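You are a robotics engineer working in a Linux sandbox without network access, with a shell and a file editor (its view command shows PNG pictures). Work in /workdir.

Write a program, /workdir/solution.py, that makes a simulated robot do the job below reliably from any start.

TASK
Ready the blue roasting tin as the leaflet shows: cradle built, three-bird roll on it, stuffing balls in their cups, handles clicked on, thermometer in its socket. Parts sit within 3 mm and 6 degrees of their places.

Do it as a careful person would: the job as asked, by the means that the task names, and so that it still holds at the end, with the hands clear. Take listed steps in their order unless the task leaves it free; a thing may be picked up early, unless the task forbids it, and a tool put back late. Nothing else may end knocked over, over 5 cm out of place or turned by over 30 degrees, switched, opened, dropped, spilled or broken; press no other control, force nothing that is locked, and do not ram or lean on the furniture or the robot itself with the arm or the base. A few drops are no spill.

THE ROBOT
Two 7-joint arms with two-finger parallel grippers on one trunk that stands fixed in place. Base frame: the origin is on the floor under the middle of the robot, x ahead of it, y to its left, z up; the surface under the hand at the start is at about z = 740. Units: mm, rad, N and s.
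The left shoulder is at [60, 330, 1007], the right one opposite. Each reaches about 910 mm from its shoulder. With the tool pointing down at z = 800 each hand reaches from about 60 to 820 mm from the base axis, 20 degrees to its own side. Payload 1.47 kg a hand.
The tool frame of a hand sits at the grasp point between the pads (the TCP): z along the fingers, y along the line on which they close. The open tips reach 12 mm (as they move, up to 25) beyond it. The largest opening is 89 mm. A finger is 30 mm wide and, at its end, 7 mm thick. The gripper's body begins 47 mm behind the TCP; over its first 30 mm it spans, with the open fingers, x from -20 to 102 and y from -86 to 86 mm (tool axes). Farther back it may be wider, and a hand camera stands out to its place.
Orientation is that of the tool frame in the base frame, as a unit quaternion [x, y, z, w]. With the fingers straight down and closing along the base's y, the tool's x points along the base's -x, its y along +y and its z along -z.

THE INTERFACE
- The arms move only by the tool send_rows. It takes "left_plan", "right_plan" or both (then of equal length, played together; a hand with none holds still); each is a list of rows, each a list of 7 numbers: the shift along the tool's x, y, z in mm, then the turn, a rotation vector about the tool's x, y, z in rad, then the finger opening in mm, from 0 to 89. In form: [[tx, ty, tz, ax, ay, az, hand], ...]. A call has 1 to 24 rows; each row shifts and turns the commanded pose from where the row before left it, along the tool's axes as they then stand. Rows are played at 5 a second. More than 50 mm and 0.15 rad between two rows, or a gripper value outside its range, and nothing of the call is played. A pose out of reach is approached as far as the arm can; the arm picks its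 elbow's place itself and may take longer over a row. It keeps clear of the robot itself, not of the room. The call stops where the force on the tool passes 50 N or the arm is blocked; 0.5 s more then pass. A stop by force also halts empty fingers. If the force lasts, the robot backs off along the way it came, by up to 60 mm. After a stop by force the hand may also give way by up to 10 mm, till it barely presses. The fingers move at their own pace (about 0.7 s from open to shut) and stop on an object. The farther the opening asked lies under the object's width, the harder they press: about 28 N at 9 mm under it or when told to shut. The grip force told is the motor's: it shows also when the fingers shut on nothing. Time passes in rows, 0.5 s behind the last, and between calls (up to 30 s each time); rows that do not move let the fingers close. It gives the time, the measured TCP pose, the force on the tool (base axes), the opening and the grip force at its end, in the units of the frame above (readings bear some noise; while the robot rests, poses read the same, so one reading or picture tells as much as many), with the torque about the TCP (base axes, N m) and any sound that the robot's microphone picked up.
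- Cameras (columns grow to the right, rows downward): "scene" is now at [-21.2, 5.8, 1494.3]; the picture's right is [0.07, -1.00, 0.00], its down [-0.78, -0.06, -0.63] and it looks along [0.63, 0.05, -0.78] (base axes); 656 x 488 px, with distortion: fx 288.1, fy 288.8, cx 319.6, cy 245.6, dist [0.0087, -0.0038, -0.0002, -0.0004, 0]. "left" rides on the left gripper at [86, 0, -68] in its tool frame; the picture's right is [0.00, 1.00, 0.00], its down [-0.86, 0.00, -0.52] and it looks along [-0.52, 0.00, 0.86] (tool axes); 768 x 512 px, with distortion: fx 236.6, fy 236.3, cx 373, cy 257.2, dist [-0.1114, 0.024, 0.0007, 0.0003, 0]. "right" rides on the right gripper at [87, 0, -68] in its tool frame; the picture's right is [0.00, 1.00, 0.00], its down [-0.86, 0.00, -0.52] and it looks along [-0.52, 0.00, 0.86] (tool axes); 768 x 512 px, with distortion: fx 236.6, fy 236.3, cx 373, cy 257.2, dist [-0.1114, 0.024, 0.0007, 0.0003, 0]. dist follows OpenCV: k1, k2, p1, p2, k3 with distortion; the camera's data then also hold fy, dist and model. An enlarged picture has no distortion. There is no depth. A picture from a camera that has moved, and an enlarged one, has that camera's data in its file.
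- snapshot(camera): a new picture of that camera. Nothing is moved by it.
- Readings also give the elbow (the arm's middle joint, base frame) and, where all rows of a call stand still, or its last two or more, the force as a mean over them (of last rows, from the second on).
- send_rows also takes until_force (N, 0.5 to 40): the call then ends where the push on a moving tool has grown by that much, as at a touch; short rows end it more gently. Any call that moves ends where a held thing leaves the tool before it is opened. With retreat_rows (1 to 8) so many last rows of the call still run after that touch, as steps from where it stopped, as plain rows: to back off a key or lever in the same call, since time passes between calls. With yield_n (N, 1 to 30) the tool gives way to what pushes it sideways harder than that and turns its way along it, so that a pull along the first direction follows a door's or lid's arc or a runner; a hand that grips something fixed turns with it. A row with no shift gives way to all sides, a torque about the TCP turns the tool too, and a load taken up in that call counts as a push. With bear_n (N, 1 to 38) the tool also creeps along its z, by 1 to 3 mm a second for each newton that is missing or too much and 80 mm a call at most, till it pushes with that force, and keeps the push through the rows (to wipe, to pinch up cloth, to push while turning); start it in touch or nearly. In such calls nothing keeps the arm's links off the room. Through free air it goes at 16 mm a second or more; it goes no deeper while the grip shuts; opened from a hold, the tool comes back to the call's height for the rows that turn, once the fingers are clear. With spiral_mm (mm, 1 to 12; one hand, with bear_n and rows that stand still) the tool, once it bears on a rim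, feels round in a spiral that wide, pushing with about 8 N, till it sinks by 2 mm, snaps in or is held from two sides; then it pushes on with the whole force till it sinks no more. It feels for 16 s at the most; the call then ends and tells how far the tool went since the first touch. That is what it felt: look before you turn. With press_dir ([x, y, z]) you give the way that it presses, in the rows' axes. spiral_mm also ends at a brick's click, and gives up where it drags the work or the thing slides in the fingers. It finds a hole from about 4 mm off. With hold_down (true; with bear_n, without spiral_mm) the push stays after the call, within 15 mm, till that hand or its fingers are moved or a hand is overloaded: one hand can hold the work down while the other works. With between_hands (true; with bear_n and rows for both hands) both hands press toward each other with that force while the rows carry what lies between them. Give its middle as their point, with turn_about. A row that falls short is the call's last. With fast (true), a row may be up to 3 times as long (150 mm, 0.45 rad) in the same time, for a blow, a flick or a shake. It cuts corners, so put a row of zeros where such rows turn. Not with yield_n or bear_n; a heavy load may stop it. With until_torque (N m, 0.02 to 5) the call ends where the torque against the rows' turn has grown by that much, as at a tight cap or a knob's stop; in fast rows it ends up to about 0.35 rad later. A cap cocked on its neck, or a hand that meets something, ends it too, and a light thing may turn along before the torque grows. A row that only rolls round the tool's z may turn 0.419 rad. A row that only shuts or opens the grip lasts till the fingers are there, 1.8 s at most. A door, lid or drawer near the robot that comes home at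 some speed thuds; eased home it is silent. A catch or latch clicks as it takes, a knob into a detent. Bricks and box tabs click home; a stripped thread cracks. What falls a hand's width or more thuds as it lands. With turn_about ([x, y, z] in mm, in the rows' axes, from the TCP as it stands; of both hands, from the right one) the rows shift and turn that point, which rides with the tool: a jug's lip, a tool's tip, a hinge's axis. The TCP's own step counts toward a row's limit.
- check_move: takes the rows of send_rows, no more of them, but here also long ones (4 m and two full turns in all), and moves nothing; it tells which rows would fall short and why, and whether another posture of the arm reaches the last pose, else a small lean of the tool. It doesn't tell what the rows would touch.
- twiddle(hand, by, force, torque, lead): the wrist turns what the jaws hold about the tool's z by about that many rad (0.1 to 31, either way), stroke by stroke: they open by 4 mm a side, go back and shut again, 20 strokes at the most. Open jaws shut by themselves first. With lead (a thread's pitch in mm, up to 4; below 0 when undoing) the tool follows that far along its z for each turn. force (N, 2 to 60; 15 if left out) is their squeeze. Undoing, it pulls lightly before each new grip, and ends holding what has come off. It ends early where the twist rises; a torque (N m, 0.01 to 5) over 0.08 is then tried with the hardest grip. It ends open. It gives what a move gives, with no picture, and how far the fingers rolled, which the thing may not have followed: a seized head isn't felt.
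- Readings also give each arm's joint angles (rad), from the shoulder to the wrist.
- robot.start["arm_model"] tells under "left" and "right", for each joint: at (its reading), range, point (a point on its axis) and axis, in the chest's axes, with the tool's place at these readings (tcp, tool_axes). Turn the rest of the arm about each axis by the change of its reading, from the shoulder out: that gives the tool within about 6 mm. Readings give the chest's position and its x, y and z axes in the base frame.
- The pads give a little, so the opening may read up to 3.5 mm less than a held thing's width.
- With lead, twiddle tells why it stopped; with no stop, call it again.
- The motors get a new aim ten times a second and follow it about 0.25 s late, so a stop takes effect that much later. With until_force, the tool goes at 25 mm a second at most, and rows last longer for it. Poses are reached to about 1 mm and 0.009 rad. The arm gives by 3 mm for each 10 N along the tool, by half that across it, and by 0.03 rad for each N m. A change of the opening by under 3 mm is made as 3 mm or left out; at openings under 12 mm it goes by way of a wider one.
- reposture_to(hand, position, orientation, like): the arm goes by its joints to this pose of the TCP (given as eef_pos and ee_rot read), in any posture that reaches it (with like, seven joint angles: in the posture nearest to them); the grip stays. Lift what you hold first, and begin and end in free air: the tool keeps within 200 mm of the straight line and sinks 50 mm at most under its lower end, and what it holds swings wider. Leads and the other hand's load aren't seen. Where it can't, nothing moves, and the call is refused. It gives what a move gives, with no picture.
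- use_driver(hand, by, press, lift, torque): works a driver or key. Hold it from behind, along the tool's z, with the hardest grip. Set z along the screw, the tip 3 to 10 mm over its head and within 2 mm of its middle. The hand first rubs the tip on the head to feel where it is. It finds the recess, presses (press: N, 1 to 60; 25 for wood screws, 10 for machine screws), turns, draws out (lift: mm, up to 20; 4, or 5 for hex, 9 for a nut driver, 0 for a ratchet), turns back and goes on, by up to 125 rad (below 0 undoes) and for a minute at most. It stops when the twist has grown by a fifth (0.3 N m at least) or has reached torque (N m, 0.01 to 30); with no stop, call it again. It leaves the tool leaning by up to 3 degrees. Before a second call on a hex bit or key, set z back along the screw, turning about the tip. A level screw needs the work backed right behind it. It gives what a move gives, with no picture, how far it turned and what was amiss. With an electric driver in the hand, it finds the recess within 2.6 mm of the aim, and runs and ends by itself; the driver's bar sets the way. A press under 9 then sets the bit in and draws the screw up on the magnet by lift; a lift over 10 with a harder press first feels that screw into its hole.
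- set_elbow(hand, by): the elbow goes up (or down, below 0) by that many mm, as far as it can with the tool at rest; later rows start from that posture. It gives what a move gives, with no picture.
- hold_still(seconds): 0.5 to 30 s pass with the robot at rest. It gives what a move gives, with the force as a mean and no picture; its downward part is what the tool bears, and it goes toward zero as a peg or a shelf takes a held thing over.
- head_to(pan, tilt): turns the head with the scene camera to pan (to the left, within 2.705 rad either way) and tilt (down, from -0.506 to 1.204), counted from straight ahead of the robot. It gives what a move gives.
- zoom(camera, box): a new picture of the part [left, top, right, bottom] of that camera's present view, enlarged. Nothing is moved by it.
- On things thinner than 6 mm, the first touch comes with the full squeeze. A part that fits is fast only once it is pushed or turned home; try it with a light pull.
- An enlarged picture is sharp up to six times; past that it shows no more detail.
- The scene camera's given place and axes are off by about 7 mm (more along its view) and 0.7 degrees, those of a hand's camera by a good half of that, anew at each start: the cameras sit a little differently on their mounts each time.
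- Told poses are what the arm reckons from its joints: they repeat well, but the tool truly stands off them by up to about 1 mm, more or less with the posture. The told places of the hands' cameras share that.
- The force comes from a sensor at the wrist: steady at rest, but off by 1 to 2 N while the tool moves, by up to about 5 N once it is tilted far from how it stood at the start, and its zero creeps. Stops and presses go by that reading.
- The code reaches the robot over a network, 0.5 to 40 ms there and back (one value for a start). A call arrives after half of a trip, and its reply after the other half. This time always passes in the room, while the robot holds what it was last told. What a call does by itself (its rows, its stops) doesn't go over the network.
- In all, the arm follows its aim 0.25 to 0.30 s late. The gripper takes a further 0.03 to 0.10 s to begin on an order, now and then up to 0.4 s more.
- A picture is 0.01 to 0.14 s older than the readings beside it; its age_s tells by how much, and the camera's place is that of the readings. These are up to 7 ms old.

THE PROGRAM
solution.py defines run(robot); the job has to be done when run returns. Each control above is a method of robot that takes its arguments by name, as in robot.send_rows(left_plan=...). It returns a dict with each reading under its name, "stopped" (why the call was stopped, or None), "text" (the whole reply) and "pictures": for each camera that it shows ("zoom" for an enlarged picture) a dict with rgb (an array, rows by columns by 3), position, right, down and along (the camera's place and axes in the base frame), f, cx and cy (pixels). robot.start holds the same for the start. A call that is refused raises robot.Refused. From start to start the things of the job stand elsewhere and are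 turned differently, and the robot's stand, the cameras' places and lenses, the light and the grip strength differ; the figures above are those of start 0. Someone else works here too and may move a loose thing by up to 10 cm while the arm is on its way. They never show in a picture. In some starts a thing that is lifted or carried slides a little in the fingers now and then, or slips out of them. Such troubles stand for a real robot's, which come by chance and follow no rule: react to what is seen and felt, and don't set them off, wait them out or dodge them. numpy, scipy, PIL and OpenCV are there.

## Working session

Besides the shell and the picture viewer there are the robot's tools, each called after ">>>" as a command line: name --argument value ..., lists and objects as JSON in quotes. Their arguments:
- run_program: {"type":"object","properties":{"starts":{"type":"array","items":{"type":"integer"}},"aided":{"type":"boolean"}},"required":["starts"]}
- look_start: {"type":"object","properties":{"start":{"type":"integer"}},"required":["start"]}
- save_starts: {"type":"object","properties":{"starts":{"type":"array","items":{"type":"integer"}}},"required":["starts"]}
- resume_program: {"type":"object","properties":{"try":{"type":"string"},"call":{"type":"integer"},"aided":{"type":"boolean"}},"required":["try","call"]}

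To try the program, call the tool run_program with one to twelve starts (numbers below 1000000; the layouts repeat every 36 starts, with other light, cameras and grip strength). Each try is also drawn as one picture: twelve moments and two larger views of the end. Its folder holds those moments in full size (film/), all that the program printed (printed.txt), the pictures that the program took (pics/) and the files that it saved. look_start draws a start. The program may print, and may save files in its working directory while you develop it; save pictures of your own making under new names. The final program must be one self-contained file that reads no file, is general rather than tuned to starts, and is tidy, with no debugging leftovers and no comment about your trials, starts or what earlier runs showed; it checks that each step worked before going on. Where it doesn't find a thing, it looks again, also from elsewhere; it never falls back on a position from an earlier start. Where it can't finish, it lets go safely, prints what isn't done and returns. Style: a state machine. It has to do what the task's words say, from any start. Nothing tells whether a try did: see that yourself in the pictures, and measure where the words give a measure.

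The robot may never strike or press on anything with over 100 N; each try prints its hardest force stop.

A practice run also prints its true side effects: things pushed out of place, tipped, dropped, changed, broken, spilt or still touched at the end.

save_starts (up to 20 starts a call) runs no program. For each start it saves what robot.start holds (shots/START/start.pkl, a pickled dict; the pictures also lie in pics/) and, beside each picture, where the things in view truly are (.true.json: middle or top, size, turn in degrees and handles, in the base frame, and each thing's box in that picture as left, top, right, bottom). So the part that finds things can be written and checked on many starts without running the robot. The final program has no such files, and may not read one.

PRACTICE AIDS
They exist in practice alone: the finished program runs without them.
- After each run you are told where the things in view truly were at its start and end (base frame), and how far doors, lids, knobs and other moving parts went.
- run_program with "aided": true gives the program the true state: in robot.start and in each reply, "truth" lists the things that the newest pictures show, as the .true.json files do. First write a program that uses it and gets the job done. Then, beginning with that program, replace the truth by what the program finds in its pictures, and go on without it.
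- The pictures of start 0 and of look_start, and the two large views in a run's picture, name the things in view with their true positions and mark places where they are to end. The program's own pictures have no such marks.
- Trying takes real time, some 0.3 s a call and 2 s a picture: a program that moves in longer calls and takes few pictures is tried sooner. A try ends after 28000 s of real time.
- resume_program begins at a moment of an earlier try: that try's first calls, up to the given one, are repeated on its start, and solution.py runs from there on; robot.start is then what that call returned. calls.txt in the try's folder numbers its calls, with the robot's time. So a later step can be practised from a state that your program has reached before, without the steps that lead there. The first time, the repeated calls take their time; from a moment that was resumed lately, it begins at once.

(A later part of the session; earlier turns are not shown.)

```bash
cd /workdir && n=$(grep -n "move left handle (417.0" runs/064_start49/log.txt | cut -d: -f1); sed -n "$n,$((n+150))p" runs/064_start49/log.txt | grep -v "^play" | sed 's/ q \[[^]]*\]//; s/ e \[[^]]*\]//' | cut -c1-170
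```

```text
move left handle (417.0 426.7 773.3 yaw -12.4 z -0.514 0.291 -0.807) -> (364.4 86.7 773.3 yaw -60.0 z -0.132 0.576 -0.807) False
== AIM
    l t 891.5 [439.1  363.83 823.49] F [-0.4  0.4  0. ] M [-0.04 -0.03  0.03] gap 28.0 0.0  
    zoom 161 [195, 165, 413, 309]
    l t 893.4 [453.4  406.53 829.39] F [-0.3  0.4  0.1] M [-0.05 -0.03  0.04] gap 28.0 0.1  
    zoom 162 [252, 163, 471, 310]
  fit handle (360.0 443.3 748.3 yaw 167.4 z 0.005 0.001 1.000) moved [ 0.89  1.51  0.78  0.11 -0.28 -0.18] proof 0.87
  fit handle (360.0 443.3 748.3 yaw 167.4 z 0.006 0.002 1.000) moved [ 0.91  1.51  0.78  0.19 -0.3  -0.17] proof 0.87
== GRASP
    l t 897.8 [432.2  415.93 799.39] F [-0.2  0.4  0.4] M [-0.06 -0.04  0.05] gap 28.0 0.1  
    zoom 163 [261, 192, 462, 326]
  fit handle (359.7 443.4 748.3 yaw 167.4 z 0.005 0.001 1.000) moved [ 0.29 -0.05  0.   -0.   -0.    0.01] proof 0.82
    l t 900.8 [415.8  425.33 773.39] F [-0.3  0.4  0.3] M [-0.05 -0.04  0.04] gap 28.0 0.1  
    l t 902.1 [414.8  426.03 772.29] F [-0.2  0.6  0.2] M [-0.06 -0.02  0.06] gap 28.0 0.1  
    l t 903.1 [414.9  426.03 772.59] F [-0.3  0.9  1.5] M [-0.07 -0.05  0.05] gap 18.5 25.9  
held [ 0.28  0.29 -1.7   0.14 -0.24  0.28]
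    zoom 164 [300, 233, 466, 343]
  fit handle (361.7 445.0 750.0 yaw -17.0 z -0.034 -0.134 0.990) moved [ 1.09  2.3   1.29 -0.13 -0.2   1.02] proof 0.59
  in hand [ 0.31  6.12 -3.4   9.26 -0.13 -0.76]
== LIFT
    l t 905.0 [414.1  426.23 822.19] F [-0.2  0.6 -0.4] M [-0.06 -0.03  0.05] gap 18.5 25.1  
    zoom 165 [300, 233, 466, 343]
  fit handle (363.4 444.1 799.9 yaw -17.1 z -0.039 -0.129 0.991) moved [ 2.86 -0.   -0.05 -0.   -0.62  0.  ] proof 0.61
  in hand [ 2.09  6.07 -5.35  9.27  0.49 -0.82]
  fit handle (361.9 446.5 786.3 yaw -18.6 z -0.219 -0.072 0.973) moved [  0.87   0.   -13.74  -0.   -11.51   0.  ] proof 0.73
  in hand [-2.66  6.22  1.86  9.31 11.34 -1.83]
  slid? [0.6  0.61 0.73]
SLID [-2.3   0.1   5.24  0.15 11.5  -0.15]
== CARRY
checkpoint 76 call 558
    l t 910.0 [369.18 313.23 862.56] F [ 0.2  0.  -0.6] M [0.01 0.04 0.01] gap 17.8 25.5  
    l t 913.0 [353.03 253.83 874.48] F [ 0.9 -0.4 -1. ] M [ 0.06  0.15 -0.05] gap 17.8 25.5  
    l t 917.1 [335.45 122.84 828.79] F [ 1.4 -0.7 -0.5] M [ 0.09  0.16 -0.13] gap 17.8 25.3  
    zoom 166 [317, 232, 448, 320]
  fit handle (337.6 63.0 801.4 yaw 91.1 z -0.002 -0.041 0.999) moved [ 1.62 -0.   -1.99 -0.   -2.08  0.  ] proof 0.82
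  in hand [-2.29  6.21  1.32  9.31 13.41 -2.03]
  fit handle (337.6 63.1 801.4 yaw 91.1 z -0.002 -0.041 0.999) moved [ 1.78  0.   -1.99 -0.   -2.08  0.  ] proof 0.79
  in hand [-2.19  6.21  1.2   9.31 13.41 -2.03]
  slid? [0.71 0.82 0.79]
SLID [ 0.29 -0.01 -0.64  0.03  2.08 -0.03]
== CARRY
checkpoint 77 call 562
    l t 921.7 [338.05  93.3  875.26] F [ 0.8 -0.5 -0.8] M [ 0.08  0.12 -0.04] gap 17.8 25.3  
    l t 924.9 [340.77  63.87 874.78] F [ 0.   0.1 -0.6] M [0.   0.02 0.01] gap 17.8 25.2  
    l t 928.0 [342.85  34.87 874.67] F [-0.7  0.6 -0.2] M [-0.11 -0.09 -0.02] gap 17.8 25.0  
    l t 932.0 [345.3    5.9  854.19] F [-1.1  1.3  0.5] M [-0.25 -0.11 -0.08] gap 17.8 25.2  
    zoom 167 [315, 232, 450, 322]
  fit handle (340.9 60.0 817.2 yaw -83.2 z -0.143 0.193 0.971) moved [ 0.15  0.   -0.08 -0.   -0.02  0.  ] proof 0.85
  in hand [-2.16  6.21  1.25  9.31 13.43 -2.03]
  fit handle (340.9 60.0 817.2 yaw -83.2 z -0.143 0.193 0.971) moved [ 0.15  0.   -0.08  0.   -0.02  0.  ] proof 0.85
  in hand [-2.16  6.21  1.25  9.31 13.43 -2.03]
  slid? [0.85 0.85 0.85]
== SEAT
checkpoint 78 call 567
    l t 934.6 [345.9    5.4  811.39] F [-1.   1.2  0.6] M [-0.24 -0.1  -0.08] gap 17.8 24.9  
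    l t 937.1 [345.6    5.4  801.39] F [-1.1  1.1  0.5] M [-0.23 -0.11 -0.08] gap 17.8 24.9  
seat height -2.39 error [-0.61  0.1 ]
== RELEASE
checkpoint 79 call 569
    l t 938.5 [345.6    5.4  801.39] F [-1.1  1.1  0.8] M [-0.21 -0.11 -0.08] gap 22.8 0.1  
    l t 940.1 [344.7   -9.6  820.99] F [-0.9  1.3  0.8] M [-0.21 -0.09 -0.07] gap 22.8 0.1  
    l t 941.8 [344.   -36.7  856.79] F [-1.2  1.3  0.8] M [-0.22 -0.12 -0.1 ] gap 22.8 0.2  
== CHOOSE
checkpoint 80 call 572
move left handle (336.3 60.7 787.3 yaw -83.1 z 0.126 -0.018 -0.992) -> (570.0 154.6 857.3 yaw -0.3 z -0.174 0.001 -0.985) True
== AIM
    l t 944.3 [282.99  56.52 851.54] F [0.1 0.1 0. ] M [0.   0.02 0.02] gap 28.0 0.0  
    zoom 168 [114, 105, 458, 334]
    l t 946.1 [327.09  62.02 856.44] F [-0.3  0.3  0. ] M [-0.03 -0.03  0.01] gap 28.0 0.0  
    zoom 169 [197, 104, 543, 334]
  fit handle (328.0 63.1 759.7 yaw -89.1 z -0.152 0.192 0.970) moved [ -4.49 -11.23  -0.59   0.4   -0.14  -4.68] proof 0.44
  fit handle (346.7 60.7 754.0 yaw -87.5 z -0.315 -0.008 0.949) moved [-1.55  6.12 -9.2  10.8  10.5  -5.63] proof 0.32
== GRASP
    l t 948.4 [313.47  65.64 853.53] F [0.  0.2 0. ] M [-0.02  0.03  0.01] gap 28.0 0.0  
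    l t 950.1 [319.57  64.34 816.03] F [-0.2  0.2  0. ] M [-0.03 -0.01  0.01] gap 28.0 0.0  
    zoom 170 [190, 118, 552, 359]
  fit handle (328.2 63.9 759.5 yaw -88.4 z -0.152 0.192 0.970) moved [-0.82  0.14  0.    0.   -0.    0.73] proof 0.47
    l t 953.1 [324.37  63.34 784.73] F [-0.2  0.  -0.1] M [ 0.   -0.01  0.02] gap 28.0 0.0  
    l t 954.0 [324.37  63.34 784.73] F [-0.1  0.1  0. ] M [-0.01  0.01  0.02] gap 8.0 0.0  
    l t 954.8 [324.27  63.34 784.73] F [-0.1  0.1 -0.1] M [-0.01  0.    0.02] gap 8.0 0.1  
    l t 956.0 [324.37  63.34 784.73] F [-0.2  0.2  0. ] M [-0.03 -0.01  0.02] gap 28.0 0.0  
    l t 957.9 [313.37  65.44 853.63] F [-0.1  0.1 -0.2] M [-0.01  0.    0.01] gap 28.0 0.1  
SETBACK the fingers missed the handle
== RECOVER
checkpoint 81 call 584
    l t 960.3 [313.17  65.24 894.03] F [-0.1  0.2 -0.2] M [-0.03  0.01  0.01] gap 28.0 0.0  
== SURVEY
    l t 962.9 [410.39 128.95 991.16] F [-0.1  0.  -0.4] M [0.02 0.01 0.02] gap 28.0 0.1  
    l t 965.5 [ 519.35  200.35 1100.16] F [ 0.   0.2 -0.3] M [-0.02  0.    0.02] gap 28.0 0.1  
    l t 967.4 [ 229.65  360.15 1199.76] F [ 0.1  0.1 -0.3] M [-0.02  0.04  0.02] gap 28.0 0.1  
    zoom 171 [371, 237, 584, 395]
    zoom 172 [202, 230, 406, 382]
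    zoom 173 [41, 217, 254, 375]
    zoom 174 [375, 148, 518, 254]
    zoom 175 [249, 145, 385, 245]
    zoom 176 [118, 131, 274, 247]
leaflet (782.8 89.9 740.0 yaw -0.1 z 0.000 0.000 1.000) 0.87
  in view tin (565.2 59.6 740.0 yaw -90.3 z 0.000 0.000 1.000) 0.81
  in view thermometer (722.6 -53.2 759.9 yaw 88.5 z 0.053 0.964 0.262) 0.66
  in view handle (328.0 63.1 759.7 yaw -89.1 z -0.152 0.192 0.970) 0.5
== CHOOSE
checkpoint 82 call 594
move left handle (324.6 59.2 784.1 yaw -86.1 z 0.137 0.155 -0.978) -> (574.2 154.6 856.2 yaw -0.3 z -0.342 0.002 -0.940) True
== AIM
    l t 970.3 [ 520.15  199.45 1099.06] F [-0.1  0.4 -0.4] M [-0.06  0.    0.02] gap 28.0 0.0  
    l t 973.0 [394.91 122.85 973.13] F [-0.3  0.4 -0.1] M [-0.05 -0.02  0.01] gap 28.0 0.1  
    l t 975.5 [270.47  46.55 845.99] F [-0.3  0.4  0.1] M [-0.05 -0.02  0.01] gap 28.0 0.1  
    zoom 177 [113, 101, 445, 322]
    l t 977.4 [315.27  47.85 852.49] F [-0.5  0.4 -0.1] M [-0.05 -0.07  0.  ] gap 28.0 0.0  
    zoom 178 [206, 102, 537, 323]
  fit handle (326.1 66.1 757.0 yaw -89.7 z -0.152 0.193 0.969) moved [-3.53 -2.19 -1.74  0.   -0.05 -0.62] proof 0.42
  fit handle (326.9 57.5 753.8 yaw -87.9 z 0.033 0.028 0.999) moved [  4.32  -2.22  -6.58 -10.36   9.86   0.6 ] proof 0.53
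== GRASP
    l t 979.9 [330.26  59.64 848.58] F [-0.1  0.1 -0.1] M [-0.01  0.01  0.02] gap 28.0 0.2  
    l t 981.6 [328.76  58.84 811.28] F [ 0.1  0.3 -0.2] M [-0.03  0.04  0.02] gap 28.0 0.0  
```

```bash
cd /workdir && grep -n "def handle_shape" -A16 src/25_parts.py; cat src/70_plan.py
```

```text
56:def handle_shape():
57-    s = Shape(3.0).box((-66, -9, -7.5), (66, 9, 7.5), edges=True)
58-    s.spacing = 1.0
59-    for x, z in itertools.product((53, -53), (7.5, -7.5)):
60-        s.circle(3.3, z, shift(x))
61-    return s
62-
63-
64-def thermometer_shape():
65-    """Origin in the middle of the head, the stem along -z."""
66-    return Shape(2.0).cylinder(19.5, -5.7, 5.7).circle(17.7, 6.7).cylinder(4, -63, -5.7, rims=(0,))
67-
68-
69-def stand_shape():
70-    return Shape(2.0).cylinder(28, 0, 5).cylinder(11, 5, 33).circle(4.4, 32)
71-
72-
# ---------------------------------------------------------------- choosing grips and paths

HOVER, LEAST_ROOM = 70.0, 0.6


@dataclass(eq=False)
class Move:
    """One hand takes a thing with the tool at pick, and lets go of it with the tool at put.

    place is None where the thing is only shifted, and grip too where the fingers, open by opening, only drag it."""

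    hand: Hand
    thing: Thing
    grip: Grip
    opening: float
    pick: np.ndarray
    put: np.ndarray
    place: Place = None
    shifts: bool = True


def backed(T, by=HOVER):
    return T @ shift(0, 0, -by)


class Options:
    """Tool poses for one end of a move, by grip, site and twin. The room round one is checked once it is a favourite.

    The fingers open by spread beyond the grip's width, and the tool needs room to rise by lift."""

    def __init__(self, hand, holds, sites, clutter_at, spread, lift=50):
        self.hand, self.holds, self.clutter_at, self.spread, self.lift = hand, holds, clutter_at, spread, lift
        self.poses = poses = sites @ np.array([grip.pose for grip in holds])[:, None, None]
        lean = np.degrees(np.arccos(np.clip(-poses[..., 2, 2], -1, 1)))
        heights = sites[..., 2, 3] - sites[..., 2, 3].min(-1, keepdims=True)
        self.costs = np.where(lean < 62, 0.03 * lean + 0.5 * heights, np.inf)
        for variants in (poses, backed(poses), raised(poses, lift)):
            able = np.isfinite(self.costs)
            self.costs[able] += strain(hand.side, variants[able]) / 3
        for T in hand.failures:
            self.costs += 6 * (np.abs(poses - T).max(-2) @ [25, 25, 25, 1] < 9)
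        self.checked = np.zeros(self.costs.shape, bool)

    def best(self):
        return self.costs.reshape(len(self.costs), -1).min(1)

    def favourite(self, k):
        return (k, *np.unravel_index(self.costs[k].argmin(), self.costs.shape[1:]))

    def settled(self, k):
        """Whether the favourite with grip k has been checked before; checks it otherwise."""
        index = self.favourite(k)
        if self.checked[index]:
            return True
        T, clutter, shut, room = self.poses[index], self.clutter_at(index[1]), self.holds[k].width, 12.0
        wide, risen = shut + self.spread, raised(T, self.lift)
        for pose, gap in ((T, wide), (T, shut), (backed(T, 20), wide), (backed(T), wide), (raised(T, 0.4 * self.lift), shut),
                          (risen, shut)):
            room = clutter.round_hand(pose, gap, room) if room > LEAST_ROOM else room
        for pose in (T, backed(T), risen):
            room = min(room, clutter.round_arm(self.hand.side, pose) / 2) if room > LEAST_ROOM else room
        self.costs[index] += 6 / room - 6 / 12 if room > LEAST_ROOM else np.inf
        self.checked[index] = True
        return False


def best_pair(pairs):
    """Of pairs of Options (picks and puts, one pair a hand, the first preferred) the easiest two poses with the same grip.

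    Returns the hand, the grip, the site's number and the two poses; None if there are none."""
    holds = pairs[0][0].holds
    extras = np.add.outer(0.7 * np.arange(len(pairs)), [grip.cost for grip in holds])
    totals = np.array([picks.best() + puts.best() for picks, puts in pairs]) + extras
    while np.isfinite(totals.min()):
        choice, k = np.unravel_index(totals.argmin(), totals.shape)
        picks, puts = pairs[choice]
        if all(options.settled(k) for options in sorted((puts, picks), key=lambda options: options.costs.size)):
            pick = picks.favourite(k)
            return picks.hand, holds[k], pick[1], picks.poses[pick], puts.poses[puts.favourite(k)]
        totals[choice, k] = picks.costs[k].min() + puts.costs[k].min() + extras[choice, k]
    return None


def plan_move(world, hands, things, goals, rough=False):
    """The easiest way to take one of the things to one of the goal poses, or None."""
    kind = things[0].kind
    holds = [grip for grip in kind.grips if rough or not grip.rough]
    starts = np.array([thing.pose for thing in things])[:, None] @ np.array(kind.twins)
    round_thing = functools.cache(lambda k: world.clutter(things[k]))
    round_goal = world.clutter(things[0] if len(things) == 1 else None)
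    found = best_pair([(Options(hand, holds, starts, round_thing, kind.margin),
                        Options(hand, holds, np.array(goals)[None], lambda _: round_goal, kind.slack)) for hand in hands])
    if found is None:
        return None
    hand, grip, site, pick, put = found
    return Move(hand, things[site], grip, grip.width + kind.margin, pick, put)


def plan_put(world, hand, width, goals):
    """The best of the goal poses for the thing that the hand holds, or None."""
    held, clutter = world.held, world.clutter()
    puts = Options(hand, [Grip(inverse(held.pose), width)], np.array(goals)[None], lambda _: clutter,
                   held.kind.slack)
    while np.isfinite(puts.best()[0]):
        if puts.settled(0):
            return goals[puts.favourite(0)[2]]
    return None


def seats(world, place):
    """All the poses in which a part may be let go of at its place."""
    twins = place.kind.twins
    if place.kind is BALL:
        twins = [raised(T, by) for T in spins(Z, (90, 98, 82), HALF_TURNS) for by in (0, 5, 9)]
    return world.tin.pose @ raised(place.pose, place.drop) @ np.array(twins)


def free_spots(world, without=None):
    """Spots on the free table in front of the robot, the handiest first."""
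    xs, ys = np.arange(max(world.bounds()[0][0] + 60, 300), 640, 20), np.arange(-300, 400, 20)
    spots = np.array([spot for spot in itertools.product(xs, ys) if world.floor((*spot, 0)) == TABLE])
    spots = spots[cKDTree(world.clutter(without).points[:, :2]).query(spots)[0] > 45]
    return spots[np.argsort(np.linalg.norm((spots - [400, 0]) * [1, 1.3], axis=1))]


def rest_spots(world, thing, lay, count=14):
    """Poses in which the thing could be laid down on the free table in that way."""
    kind, low = thing.kind, world.bounds()[0]
    taken, chosen, poses = cKDTree(world.clutter(thing).points[:, :2]), [], []
    yaws = np.arange(0, 360 if lay[2, 2] < 0.9 else kind.period or 1, 30)
    for spot in free_spots(world, thing):
        if len(chosen) < count and all(np.linalg.norm(spot - other) > 50 for other in chosen):
            turned = [flat(*spot, TABLE, yaw) @ lay for yaw in yaws]
            turned = [T for T in turned if taken.query(carry(T, kind.shape.skin[::5])[:, :2])[0].min() > 25
                      and carry(T, kind.shape.skin)[:, 0].min() > low[0] + 25]
            chosen, poses = chosen + [spot] * bool(turned), poses + turned
    return poses


def plan_relay(world, hands, things, goals):
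    """A move to a spot on the table from which the goals are reached: at once, or by way of the kind's earlier lays."""
    kind = things[0].kind
    for remove, lay in enumerate(kind.lays):
        stops, reached = [Thing(kind, T) for T in rest_spots(world, things[0], lay)], []
        for _ in range(4):
            onward = plan_move(world, world.hands, stops, goals, rough=remove > 0) if stops and len(goals) else None
            if not onward:
                break
            reached += list(onward.thing.pose @ np.array(kind.twins))
            move = plan_move(world, hands, things, reached[-len(kind.twins):], rough=True)
            if move:
                return move
            stops.remove(onward.thing)
        goals = reached
    return None


@functools.cache
def hooks():
    """Poses of the shut fingers just behind a handle, down at the floor or only over its upper edge.

    The origin is on the floor, and x points into the handle's side."""
    outline, poses = Shape(1.5), []
    for (low, high), k in itertools.product(finger_boxes(0)[:3], (1, -1)):
        outline.box(low * [1, k, 1], high * [1, k, 1], edges=True)
    for lean, bearing, yaw in itertools.product((5, 16, 27, 36, 44, 51), range(0, 360, 30), range(0, 360, 30)):
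        T = tool_pose((0, 0, 0), yaw, lean * turn(Z, bearing)[:2, 0])
        for height, play in ((2.5, 3), (9, 1.5)):
            points = carry(T, outline.points)
            lowest = points[:, 2].min()
            points = points[points[:, 2] < lowest + 16 - height]
            front = points[points[:, 0] > points[:, 0].max() - 1.5]
            if front[:, 2].min() < lowest + 3 or np.ptp(points[:, 0]) < 50:
                pose = shift(-play - points[:, 0].max(), -front[:, 1].mean(), height - lowest) @ T
                poses.append(Grip(pose, 0, 0.05 * (20 - np.ptp(front[:, 1])) + 0.03 * np.ptp(points[:, 0]) + 0.2 * height))
    return poses


def pushed(thing, contact, step):
    """Where a thing on the floor goes when a point of it is pushed along by a short step."""
    lever = contact - thing.pose[:3, 3]
    spread = thing.kind.shape.skin.var(0).sum()
    angle = np.degrees(np.cross(lever, step)[2] / (spread + lever[:2] @ lever[:2]))
    return Thing(thing.kind, flat(*contact + step, angle) @ shift(*-contact) @ thing.pose)


def shoves(world, thing):
    """For each place at a handle's sides and ends: its pose, the poses to which it could be pushed, and what each gains."""
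    clutter, spot = world.clutter(thing), free_spots(world)[0]
    base = flat(*thing.pose[:2, 3], world.floor(thing.pose[:3, 3]), yaw_of(thing.pose))
    faces = [flat(along, -9, 0, 90) for along in (0, 25, -25, 52, -52)] + [shift(-66)]
    least, tall = min(clutter.gap_to(thing.skin) - 0.5, 4), cKDTree(clutter.tall[:, :2])

    def remoteness(thing):
        headroom = min(tall.query(thing.pose[:2, 3])[0], 70)
        return np.linalg.norm(thing.skin[:, :2] - spot, axis=1).mean() - 2 * min(clutter.gap_to(thing.skin), 12) - 1.5 * headroom

    for face in (base @ twin @ face for twin in HALF_TURNS for face in faces):
        ends, gains = [], []
        for skew in (0, 20, -20):
            step, moved = 10 * (face @ turn(Z, skew))[:3, 0], thing
            for count in range(1, 9):
                moved = pushed(moved, face[:3, 3] + (count - 1) * step, step)
                if clutter.gap_to(moved.skin) < least or apart(moved.pose, thing.pose)[1] > 35:
                    break
                gain = remoteness(thing) - remoteness(moved)
                if gain > 4:
                    ends, gains = ends + [shift(*(count + 0.3) * step) @ face], gains + [gain]
        if ends:
            yield face, np.array(ends), np.array(gains)


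def plan_drag(world, hands, things):
    """A move that sets the shut fingers against one of the handles and brings it toward free room, or None."""
    choices = [(thing, *shove) for thing in things for shove in shoves(world, thing)]
    for thing, face, ends, gains in sorted(choices, key=lambda choice: -choice[-1].max()):
        clutter = world.clutter(thing)
        pairs = [[Options(hand, hooks(), sites, lambda _: clutter, 0, 0) for sites in (face[None, None], ends[None])]
                 for hand in hands]
        for _, puts in pairs:
            puts.costs -= 0.08 * gains
        found = best_pair(pairs)
        if found:
            hand, _, _, pick, put = found
            if clutter.round(hand.side, (pick + put) / 2, 0) > LEAST_ROOM:
                return Move(hand, thing, None, 0, pick, put)
    return None


def plan_step(world, hands, things, place):
    """A move straight to the place, or else one that makes such a move possible."""
    goals = seats(world, place)
    move = plan_move(world, hands, things, goals)
    if move:
        move.place, move.shifts = place, False
    move = move or plan_relay(world, hands, things, goals)
    return move or (plan_drag(world, hands, things) if place.kind is HANDLE else None)


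def within_reach(side, T):
    """T, drawn in toward the shoulder as far as the arm needs."""
    inward = unit((shoulder(side) - T[:3, 3]) * [1, 1, 0])
    poses = np.array([shift(*(inward * by)) @ T for by in range(0, 200, 10)])
    return poses[(posture(side, poses)[0][:, 3] > 0.66).argmax()]


def detours(side, A, B):
    """Ways from A to B as lists of stops: straight, then over ever higher arches, then round by chance."""
    def lifted(T, height):
        return within_reach(side, raised(T, height - T[2, 3])) if height > T[2, 3] else T

    for height in (0, 850, 875, 900, 930, 970):
        yield [A, lifted(A, height), lifted(B, height), B]
    random = np.random.default_rng(0)
    for k in range(400):
        stops = []
        for near, far in ((A, B), (B, A)):
            T = (near if random.random() < 0.7 else far).copy()
            T[:3, 3] = near[:3, 3] + (far - near)[:3, 3] * random.uniform(0, 0.5)
            scatter = (30 + k / 3) * random.normal([-0.4, -0.4 * side, 0.8], 0.7)
            scatter[2] = max(scatter[2], min(A[2, 3], B[2, 3]) - T[2, 3])
            stops.append(within_reach(side, shift(*scatter) @ T))
        yield [A, *stops, B]


def plan_path(hand, goal, clutter, load=None):
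    """Straight legs from the hand's pose to goal that keep clear, or None. load: points on what the hand holds."""
    def room(T):
        space = clutter.round(hand.side, T, max(hand.opening, hand.gap), 16)
        if load is not None:
            points = carry(T, load)
            space = min(space, clutter.gap_to(points), points[:, 2].min() - TABLE)
        return space

    def passable(path):
        if np.abs(np.diff(posture(hand.side, path)[0], axis=0)).max() > 0.6:
            return False
        if np.isinf(strain(hand.side, path[2:], 0.15)).any():
            return False
        needs = np.min([0.7 * space - 1 + 0.08 * np.linalg.norm(path[:, :3, 3] - T[:3, 3], axis=1)
                        for T, space in ends], 0)
        return all(room(path[k]) >= min(needs[k], 14) for k in np.random.default_rng(0).permutation(len(path)))

    ends = [(T, room(T)) for T in (hand.aim, goal)]
    for stops in detours(hand.side, hand.aim, goal):
        legs = [sweep(hand.side, A, B) for A, B in zip(stops, stops[1:]) if A is not B]
        if passable(np.concatenate(legs)):
            return legs
    return None


def stretches(legs):
    """The legs, cut up and grouped so that the tool turns only a little in each group: the elbow drifts as it turns."""
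    groups = [[]]
    for leg in legs:
        first, *others = np.array_split(leg, int(sum(apart(A, B)[1] for A, B in zip(leg, leg[1:])) / 50) + 1)
        groups[-1].append(first)
        groups += [[piece] for piece in others]
    return groups


def viewpoint(hand, clutter, point, distance, twist_by=0.0):
    """A pose from which the hand's camera sees the point, the camera's side turned by twist_by from outward."""
    outward = unit((point - shoulder(hand.side))[:2])
    yaw = np.degrees(np.arctan2(outward[1], outward[0])) + twist_by
    for farther, lean, slant in itertools.product((0, 40, 90), (0, 15, 30), (26, 13, 0)):
        T = tool_pose((0, 0, 0), yaw, outward * lean)
        ray = carry(T @ turn(Y, -slant), Z)
        T = shift(*(point - (distance + farther) * ray - carry(T, hand.camera_on_tool[:3, 3]))) @ T
        if strain(hand.side, T) < 3 and clutter.round(hand.side, T, hand.opening) > 18:
            return T
    return None
```

```bash
cd /workdir && python3 dev/fits.py 064_start49 500 3 163 164 165 166 167 168 169 178 179
```

```text
(no output)
```

View /workdir/m1.png

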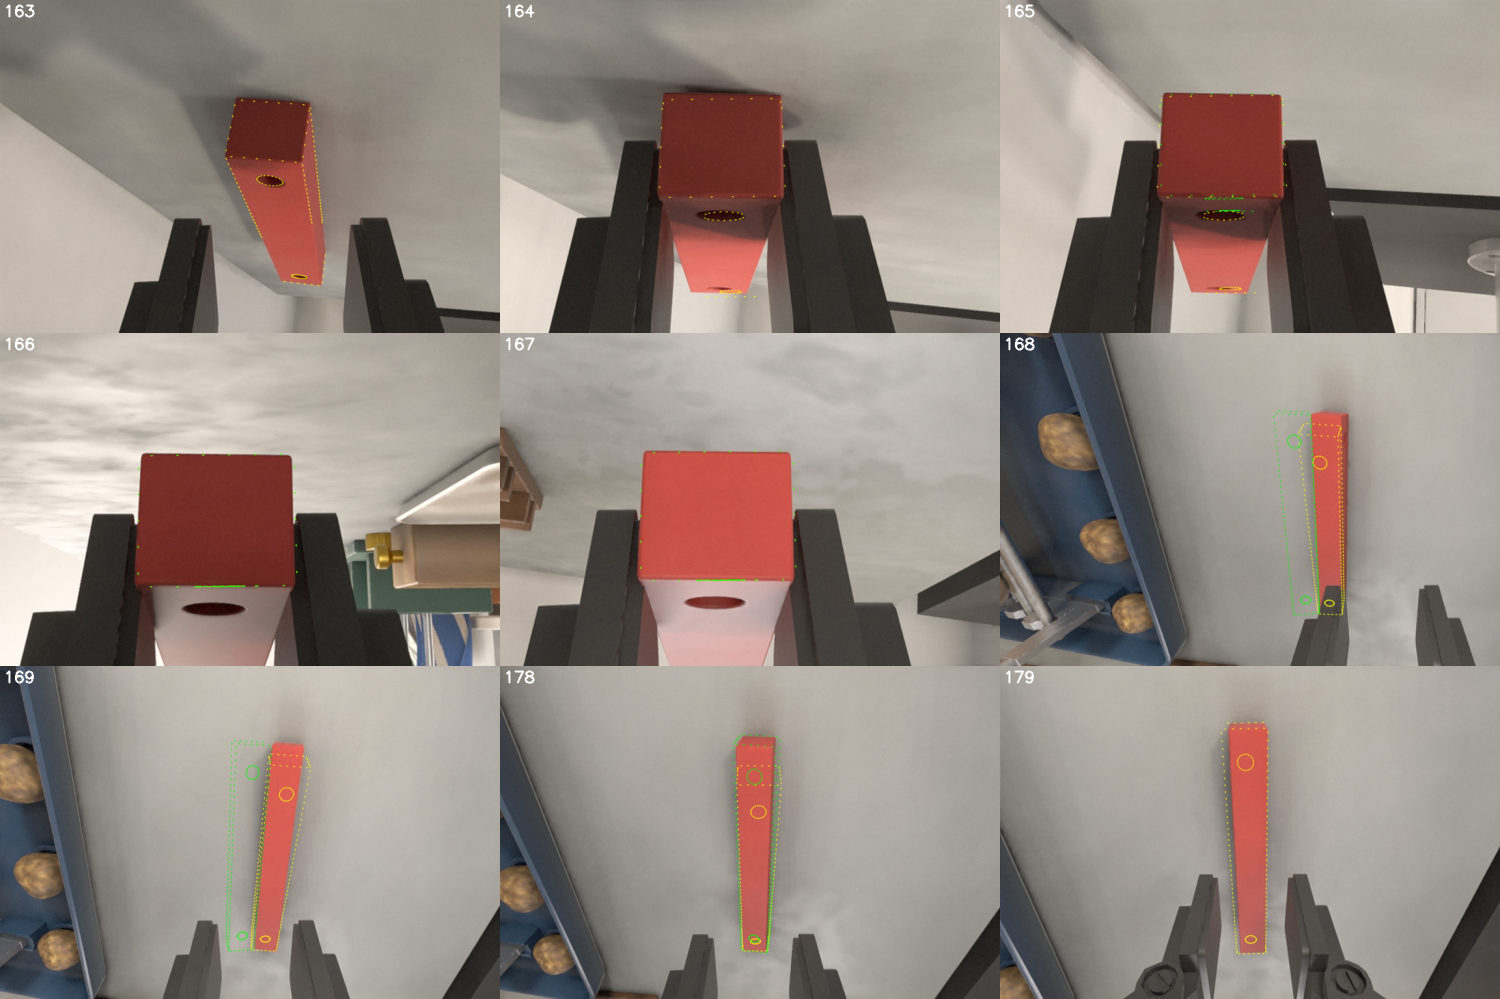

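```bash
cd /workdir && cat src/50_hand.py && cat src/60_world.py
```

```text
# ---------------------------------------------------------------- cameras and hands

class Camera:
    """Takes enlarged pictures; mount corrects the camera's told pose."""

    def __init__(self, robot, name):
        self.robot, self.name = robot, name
        self.lens = robot.start["pictures"][name]
        self.mount = np.eye(4)

    def picture(self, pose, points):
        """A picture that holds the points, with the camera at pose.

        The place told with a picture stands a little off the arm's readings, so the one derived from these is kept."""
        size = np.array(self.lens["rgb"].shape[1::-1])
        local = carry(inverse(pose @ self.mount), points)
        plane = (local[:, :2] / np.maximum(local[:, 2:], 10)).clip(-1.6, 1.6)
        square = (plane ** 2).sum(1, keepdims=True).clip(0, 2.5)
        k1, k2 = self.lens.get("dist", (0, 0))[:2]
        pixels = self.lens["f"] * plane * (1 + k1 * square + k2 * square ** 2) + [self.lens["cx"], self.lens["cy"]]
        low, high = pixels.min(0).clip(0, size), pixels.max(0).clip(0, size)
        half = size * np.clip(((high - low) / size).max(), 1 / 6, 0.98) / 2
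        middle = ((low + high) / 2).clip(half, size - half)
        box = [int(v) for v in np.r_[middle - half, middle + half]]
        data = self.robot.zoom(camera=self.name, box=box)["pictures"]["zoom"]
        picture = Picture(dict(data, position=pose[:3, 3]), self.mount)
        _CALLS[1] += 1; picture.number = _CALLS[1] - 1; _CALLS[0] += 1; log("    zoom", picture.number, box)  #dev
        return picture


def paced(path, speed):
    """One pose a row along the path; fast moves ease in and out."""
    steps = np.array([untwist(inverse(A) @ B) for A, B in zip(path, path[1:])])
    lengths = np.maximum(np.linalg.norm(steps[:, :3], axis=1), 5.5 * np.linalg.norm(steps[:, 3:], axis=1)) + 1e-6
    marks = np.r_[0, np.cumsum(lengths)]
    pace = np.ones(int(np.ceil(marks[-1] * 5 / speed)))
    if speed > 60 and marks[-1] > 8:
        pace = np.r_[0.25, 0.6, pace[1:], 0.6, 0.25]
    poses = []
    for mark in np.cumsum(pace) / pace.sum() * marks[-1]:
        k = min(np.searchsorted(marks, mark), len(steps)) - 1
        poses.append(path[k] @ twist(steps[k] * (mark - marks[k]) / lengths[k]))
    return poses


class Hand:
    """One arm with its gripper and camera. aim is the commanded pose, pose the measured one.

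    rest is out of the head's view of the table. The arm gets there by its joints from gate, where the upper arm stands
    upright, which keeps the elbow off the wall. failures are poses at which something went wrong. tip is where the fingers truly stand in the
    told tool frame, and bias is how far off this arm reckons the tin."""

    def __init__(self, robot, name):
        self.robot, self.name = robot, name
        self.side = 1 if name == "left" else -1
        self.camera, self.tip = Camera(robot, name), np.eye(4)
        self.note(robot.start)
        self.aim, self.opening = self.pose, min(self.gap, 89.0)
        self.parked, self.failures, self.bias = False, [], np.eye(4)
        self.camera_on_tool = inverse(self.pose) @ camera_pose(self.camera.lens)
        self.rest = tool_pose(parking_place(self.side), 0)
        self.gate = tool_pose((520, 200 * self.side, 1100), 0)

    def note(self, reply):
        def read(key):
            return np.array(reply[f"{self.name}_{key}"], float)

        told = shift(*read("eef_pos"))
        told[:3, :3] = Rotation.from_quat(read("ee_rot")).as_matrix()
        self.pose = told @ self.tip
        self.force, self.torque, self.joints = read("ft_force"), read("wrist_torque"), read("joint angles")
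        self.gap, self.squeeze, self.elbow = float(read("finger_gap")), float(read("gripper_force")), read("elbow")
        self.stopped = reply["stopped"]
        self.snapped = any(line.startswith("heard") and "snap" in line for line in reply["text"].splitlines())
        log_reply(self, reply)  #dev

    def move_tip(self, by):
        self.tip, self.pose, self.aim = self.tip @ by, self.pose @ by, self.aim @ by
        self.camera_on_tool = inverse(by) @ self.camera_on_tool

    def play(self, poses, **options):
        """Passes through the poses, one a row. False if the move was cut short."""
        for first in range(0, len(poses), 24):
            path = [self.aim, *poses[first:first + 24]]
            steps = [untwist(inverse(A) @ B) for A, B in zip(path, path[1:])]
            told = (untwist(self.tip @ twist(step) @ inverse(self.tip)) for step in steps)
            rows = [[*step[:3].tolist(), *np.radians(step[3:]).tolist(), float(self.opening)] for step in told]
            log("play", len(rows), options)  #dev
            self.aim = path[-1]  #dev
            self.note(self.robot.send_rows(**{self.name + "_plan": rows}, **options))
            self.aim = path[-1]
            if self.stopped:
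                passed = (A @ twist(step * share) for A, step in zip(path, steps) for share in np.linspace(0, 1, 21))
                self.aim = min(passed, key=lambda T: sum(apart(T, self.pose)))
            if self.stopped or "until_force" not in options:
                self.track()
            if self.stopped:
                return False
        return True

    def track(self):
        """Rows are relative, so aim can drift from what the arm is really told: this keeps it near the measured pose."""
        error = untwist(inverse(self.aim) @ self.pose).reshape(2, 3)
        excess = (np.linalg.norm(error, axis=1, keepdims=True) - [[1.0], [0.55]]).clip(0)
        self.aim = self.aim @ twist((unit(error) * excess).ravel())

    def follow(self, legs, speed=200.0, **options):
        """Moves along the legs (lists of poses) at up to speed, in mm/s."""
        poses = [self.aim]
        for leg in legs:
            poses += paced([poses[-1], *leg], speed)
        return self.play(poses[1:] + poses[-1:] * (not options), **options)

    def go(self, T, speed=120.0, **options):
        return self.follow([[T]], speed, **options)

    def feel(self, T, speed, force):
        """Moves to T, unless it meets something first. True if it did."""
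        speed = max(speed, apart(self.aim, T)[0] / 4.6)
        return not self.go(T, speed, until_force=force)

    def press(self, force):
        """Pushes straight down in short steps till something snaps or the force is reached, and eases off again.

        The arm gives outward as it pushes, so the aim is drawn in to match. True if something snapped."""
        aim, start, free, snapped = self.aim, self.pose[:3, 3], self.force, False
        outward = unit((start - shoulder(self.side))[:2])
        for _ in range(16):
            if snapped or self.force[2] - free[2] > force:
                break
            aside = 0.3 * (self.force - free)[:2] - 0.5 * (self.pose[:3, 3] - start)[:2] - 0.75 * outward
            self.play([shift(*aside, -2.5) @ self.aim], until_force=40)
            snapped = self.snapped
        self.follow([[raised(aim, self.pose[2, 3] - start[2])]], 30, until_force=40)
        return snapped

    def settle(self, T, within=0.25):
        """Goes to T and corrects what the arm falls short by sideways."""
        self.go(T, 60)
        for _ in range(4):
            error = T[:2, 3] - self.pose[:2, 3]
            if np.linalg.norm(error) > within:
                self.go(shift(*0.8 * error) @ self.aim)

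    def open_to(self, opening):
        self.opening = float(np.clip(opening, 0, 89))
        self.play([self.aim])

    def pinch(self, opening, squeeze):
        """Shuts the fingers on something soft, a little farther each time, till they hold it with that squeeze."""
        for _ in range(5):
            self.open_to(opening)
            for _ in range(4):
                gap = self.gap
                self.play([self.aim])
                if abs(self.gap - gap) < 0.6:
                    break
            if self.squeeze > squeeze:
                break
            self.open_to(opening + 3.5)
            opening -= 1.1

    def swing_to(self, T):
        """Goes to T by the joints, into the elbow-up posture."""
        try:
            self.note(self.robot.reposture_to(hand=self.name, position=(T @ inverse(self.tip))[:3, 3].tolist(),
                                              orientation=Rotation.from_matrix(T[:3, :3]).as_quat().tolist(),
                                              like=posture(self.side, T)[0].tolist()))
        except self.robot.Refused as refusal:
            log("REFUSED", refusal)  #dev
            return False
        self.aim = self.pose if self.stopped else T
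        return not self.stopped

    def picture(self, points):
        """A picture of the points. It also tells where the tool stood, and the fingers as solids."""
        picture = self.camera.picture(self.pose @ self.camera_on_tool, points)
        picture.tool = picture.told @ inverse(self.camera_on_tool)
        fingers = Shape(mesh=100.0)
        for (low, high), k in itertools.product(finger_boxes(self.gap), (1, -1)):
            fingers.box(low * [1, k, 1], high * [1, k, 1])
        picture.screens = picture.fingers = list(fingers.solids_at(picture.tool))
        return picture


# ---------------------------------------------------------------- what is known about the table

class Setback(Exception):
    """A step didn't work out."""


class World:
    """Poses are in the base frame, but that of the held part is in the tool frame.

    doubts are finds that a close look did not bear out. sightings counts close looks at the tin where it now stands."""

    def __init__(self, hands=()):
        self.hands, self.steps = hands, leaflet_steps()
        self.room = Thing(ROOM, flat(230, 570, TABLE, 0))
        self.tin = self.tray = self.stand = self.held = None
        self.leaflets, self.racks, self.loose, self.doubts = [], {}, [], []
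        self.lumps, self.cached, self.sightings = np.zeros((0, 3)), (None, None), 0

    @property
    def places(self):
        return [place for step in self.steps for place in step]

    @property
    def placed(self):
        return [place.part for place in self.places if place.part]

    def due(self):
        """The next place to fill: of the empty ones in the first unfinished step, the hardest to reach."""
        def distance(place):
            return min(np.linalg.norm((self.tin.pose @ place.pose)[:3, 3] - shoulder(side)) for side in (1, -1))

        empty = ([place for place in step if not place.part] for step in self.steps)
        return max(next(filter(None, empty), []), key=distance, default=None)

    def missing(self, kind):
        return kind.count - sum(thing.kind is kind for thing in (*self.placed, *self.loose, self.held) if thing)

    def mistakes(self):
        return [thing for thing in self.doubts if sum(overlap(thing, other) for other in self.doubts) > 1]

    def things(self, without=None):
        things = self.room, *self.leaflets, *self.racks.values(), self.tin, self.tray, self.stand, *self.placed, *self.loose
        return [thing for thing in things if thing and thing is not without]

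    def clutter(self, without=None):
        things = self.things(without)
        state = (len(self.lumps), *(thing.pose.tobytes() for thing in things))
        if state != self.cached[0]:
            self.cached = state, Clutter(np.concatenate([self.lumps] + [thing.skin for thing in things]))
        return self.cached[1]

    def bounds(self):
        """The corners of the part of the table on which the kit may lie."""
        return self.room.pose[:2, 3] + [10, -980], self.room.pose[:2, 3] + [770, -10]

    def in_tin(self, point):
        return (np.abs(carry(inverse(self.tin.pose), point)[:2]) < (148, 108)).all()

    def floor(self, point):
        on_tray = self.tray and (np.abs(carry(inverse(self.tray.pose), point)[:2]) < 116).all()
        return TABLE + TIN_FLOOR * bool(on_tray or self.in_tin(point))

    def move_tin(self, T):
        self.tin.pose = flat(*T[:2, 3], TABLE, yaw_of(T))
        for place in self.places:
            if place.part:
                place.part.pose = self.tin.pose @ place.pose

    def install(self, thing, place):
        self.loose.remove(thing)
        place.part, thing.pose = thing, self.tin.pose @ place.pose

    def shade(self, pictures, thing):
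        """Tells the pictures what may stand between them and the thing."""
        near = [other for other in self.things(thing) if np.linalg.norm(other.pose[:3, 3] - thing.pose[:3, 3]) < 290]
        for picture in pictures:
            picture.screens = [*picture.fingers, *(solid for other in near for solid in other.solids)]
            if self.held and picture.fingers and thing.kind not in (self.held.kind, self.held.kind.squashed):
                picture.screens += list(self.held.kind.shape.solids_at(picture.tool @ self.held.pose))

    def fit(self, pictures, thing, *spans):
        """The thing's pose by close pictures, or None if they don't bear it out. A later span has to fit clearly better."""
        kind, best, needed = thing.kind, None, thing.kind.proof
        self.shade(pictures, thing)
        for span in spans:
            T, proof = kind.locate(pictures, thing.pose, span)
            log("  fit", kind.name, pv(T), "moved", untwist(inverse(thing.pose) @ T), "proof", proof)  #dev
            _FITS.append((kind.name, [p.number for p in pictures], [p.pose for p in pictures], T, proof))  #dev
            if proof > needed:
                best, needed = T, proof + 0.07
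        return best

    def find_room(self, picture, span):
        T, proof = locate([picture], ROOM.shape, self.room.pose, [span, span, 0, 0, 0, 0], 1.0)
        log("room", pv(T), proof)  #dev
        if proof < 0.2:
            raise Setback("the table's edges are not in sight")
        return T

    def find_leaflets(self, view):
        T, proof = locate([view.picture], LEAFLET.shape, self.room.pose @ shift(608, -430), [100, 100, 0, 0, 0, 3], 1.5)
        log("leaflet", pv(T), proof)  #dev
        if proof < 0.4:
            raise Setback("the leaflet is not in sight")
        self.leaflets = [Thing(LEAFLET, T), Thing(LEAFLET, T @ shift(-12, -715))]

    def find_tin(self, view):
        if self.tin and self.in_view(view, self.tin, 1.5):
            return
        found = view.hunt(TIN, *self.bounds(), wipe=False)
        if not found:
            raise Setback("the tin is not in sight")
        ends, self.sightings = [found[0].pose @ flip for flip in HALF_TURNS], 0
        if self.placed:
            self.move_tin(min(ends, key=lambda T: apart(T, self.tin.pose)[1]))
        else:
            self.tin = Thing(TIN, max(ends, key=lambda T: support([view.picture], TIN.shape, T)))
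        log("tin", pv(self.tin.pose))  #dev

    def share_shown(self, pictures, thing):
        """How much of the thing's outline is in these pictures and not hidden by something else."""
        def count(framed):
            return sum(len(picture.outline(thing.kind.shape, thing.pose, framed=framed)[0]) for picture in pictures)

        self.shade(pictures, thing)
        shown = count(True)
        for picture in pictures:
            picture.screens = []
        return shown / max(count(False), 1)

    def in_view(self, view, thing, share):
        """Whether the view shows the thing about where it is thought to be, with that share of the usual proof."""
        self.shade([view.whole], thing)
        proof = locate([view.whole], thing.kind.shape, thing.pose, level_span(thing.pose, 5, 0), 1.0)[1]
        log("  in view", thing.kind.name, pv(thing.pose), proof)  #dev
        return bool(proof > share * thing.kind.proof)

    def forget_absent(self, view):
        self.loose = [thing for thing in self.loose
                      if self.share_shown([view.whole], thing) < 0.5 or self.in_view(view, thing, 0.7)]

    def hunt(self, view, kind, count=1):
        things = view.hunt(kind, *self.bounds(), count, self.loose + self.mistakes()) if count > 0 else []
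        for thing in things:
            height = thing.pose[2, 3] + self.floor(thing.pose[:3, 3]) - TABLE
            thing.pose[:3, 3] = view.picture.at_height(view.picture.project(thing.pose[:3, 3]), height)
            log("  found", kind.name, pv(thing.pose))  #dev
        return things

    def find_parts(self, view):
        """Adds the loose parts that the view shows clearly to those that are known. Returns those that need a close look."""
        for thing in (*self.leaflets, self.tin, *self.placed, *self.loose):
            view.cover(thing)
        self.tray = self.tray or next(iter(view.hunt(TRAY, *self.bounds(), wipe=False)), None)
        self.stand = self.stand or next(iter(self.hunt(view, STAND)), None)
        if self.stand:
            view.cover(self.stand)
        for kind in (ROLL, BALL, HANDLE):
            self.loose += self.hunt(view, kind, self.missing(kind))
        for kind, rack in RACKS.items():
            for row in self.hunt(view, rack.row, self.missing(kind) // kind.count):
                self.racks[kind] = Thing(rack.kind, row.pose)
                self.loose += [Thing(kind, row.pose @ slot) for slot in rack.slots]
        suspects = [thing for kind in RACKS for thing in self.hunt(view, kind, self.missing(kind))]
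        for thing in filter(None, (self.tray, *self.racks.values())):
            view.cover(thing)
        lumps = view.lumps()
        self.lumps = lumps[lumps[:, 0] > self.bounds()[0][0]]
        view.wipe(morph(view.masks["tinted"] | view.masks["brown"], cv2.MORPH_DILATE, 9))
        if self.missing(THERMOMETER):
            suspects += self.hunt(view, THERMOMETER, 2)
            suspects += [Thing(THERMOMETER, self.stand.pose @ IN_STAND)] if self.stand else []
        return suspects

    def verify(self, pictures, place, tolerance):
        """Measures a part against its place. One that is off counts as loose again, and one that isn't seen as lost."""
        thing = place.part
        spans = [[6, 6, 1, 0, 0, 0]] if thing.kind is BALL else [[6, 6, 0, 0, 0, 3], [6, 6, 6, 3, 3, 3]]
        T = self.fit(pictures, thing, *spans)
        log("placed", thing.kind.name, None if T is None else untwist(inverse(thing.pose) @ T))  #dev
        if T is not None:
            if np.linalg.norm((T - thing.pose)[:3, 3] * [1, 1, 0.6]) < tolerance + thing.kind.leeway:
                return True
            thing.pose = T
            self.loose.append(thing)
        place.part = None
        return False

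    def verify_shown(self, pictures, kinds, tolerance):
        for place in self.places:
            if place.part and place.kind in kinds and self.share_shown(pictures, place.part) > 0.65:
                self.verify(pictures, place, tolerance)

    def adopt(self):
        """Counts loose parts as placed that already sit in a place of the present step."""
        step = next((step for step in self.steps if not all(place.part for place in step)), [])
        for place, thing in itertools.product(step, self.loose):
            if not place.part and thing.kind is place.kind and thing.kind is not HANDLE and thing in self.loose:
                twins = self.tin.pose @ place.pose @ np.array(place.kind.twins)
                if any(distance < 1.5 and angle < 8 for distance, angle in (apart(T, thing.pose) for T in twins)):
                    self.install(thing, place)

    def take_stock(self, pictures):
        """Checks the known parts against close pictures; those that have gone count as missing."""
        for thing in list(self.loose):
            if self.share_shown(pictures, thing) > 0.65:
                T = self.fit(pictures, thing, level_span(thing.pose, 6, 4, 2, 1), level_span(thing.pose, 14, 9, 3, 3))
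                if T is None:
                    self.loose.remove(thing)
                else:
                    thing.pose = T

    def could_lie(self, thing):
        """Whether the thing would rest on the table or on something known, rather than be sunk in or float."""
        lowest, (low, high) = thing.skin[:, 2].min() - TABLE, self.bounds()
        if (thing.pose[:2, 3] < low - 10).any() or (thing.pose[:2, 3] > high + 10).any():
            return False
        return -4 < lowest < 8 or (lowest > 0 and self.clutter().gap_to(thing.skin) < 6)

    def find_strays(self, pictures, kind, point, reach, certainty):
        """Adds the missing parts of a kind that the pictures show for certain within reach of point. Returns likely ones."""
        while self.missing(kind):
            found = strays(self, pictures, kind, point, reach)
            log("strays", kind.name, [(pv(t.pose), round(float(p), 2)) for t, p in found[:4]])  #dev
            if not found or found[0][1] < certainty:
                return [thing for thing, proof in found[:2] if proof > kind.proof]
            thing = found[0][0]
            _FITS.append((kind.name, [p.number for p in pictures], [p.pose for p in pictures], thing.pose, found[0][1]))  #dev
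            self.loose.append(thing)
            self.lumps = self.lumps[cKDTree(thing.skin[:, :2]).query(self.lumps[:, :2])[0] > 25]
        return []


def best_find(finds):
    return max(finds, key=lambda find: find[1])


def strays(world, pictures, kind, point, reach):
    """Things of a kind that would account for what the known things leave unexplained, with their proof, the best first."""
    known, leads = world.things(), []
    rests = [T for some in kind.rests.values() for T in some] + list(kind.tumbles)
    for picture in pictures:
        picture.screens = [*picture.fingers, *(solid for board in world.leaflets for solid in board.solids)]
        view = Overview(from_above([picture], point - reach - 130, point + reach + 130))
        view.picture.screens = picture.screens
        view.picture = view.picture.without(known)
        for board in world.leaflets:
            view.cover(board)
        leads += view.leads(kind, kind.colour or "edges", rests, point[:2] - reach, point[:2] + reach, True)[:15]
    views, tried, found = [picture.without(known) for picture in pictures], [], []
    for _, T in sorted(leads, key=lambda lead: -lead[0]):
        if len(tried) < 14 and not any(distance < 10 and angle < 15 for distance, angle in (apart(T, S) for S in tried)):
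            tried.append(T)
            T, proof = best_find(kind.locate(views, T, level_span(T, *span), 1.0) for span in ((12, 6, 20, 12), (24, 10, 20, 20)))
            if proof > 0.7 * kind.proof:
                found.append(best_find([(T, proof), kind.locate(views, T, level_span(T, 7, 6, 7, 12))]))
    things, others = [], [other for other in world.loose + world.placed if other.kind is kind]
    for T, proof in sorted(found, key=lambda find: -find[1]):
        thing = Thing(kind, T)
        if world.could_lie(thing) and not any(apart(other.pose, T)[0] < 5 for other in others):
            things.append((thing, proof))
            others.append(thing)
    return things
```

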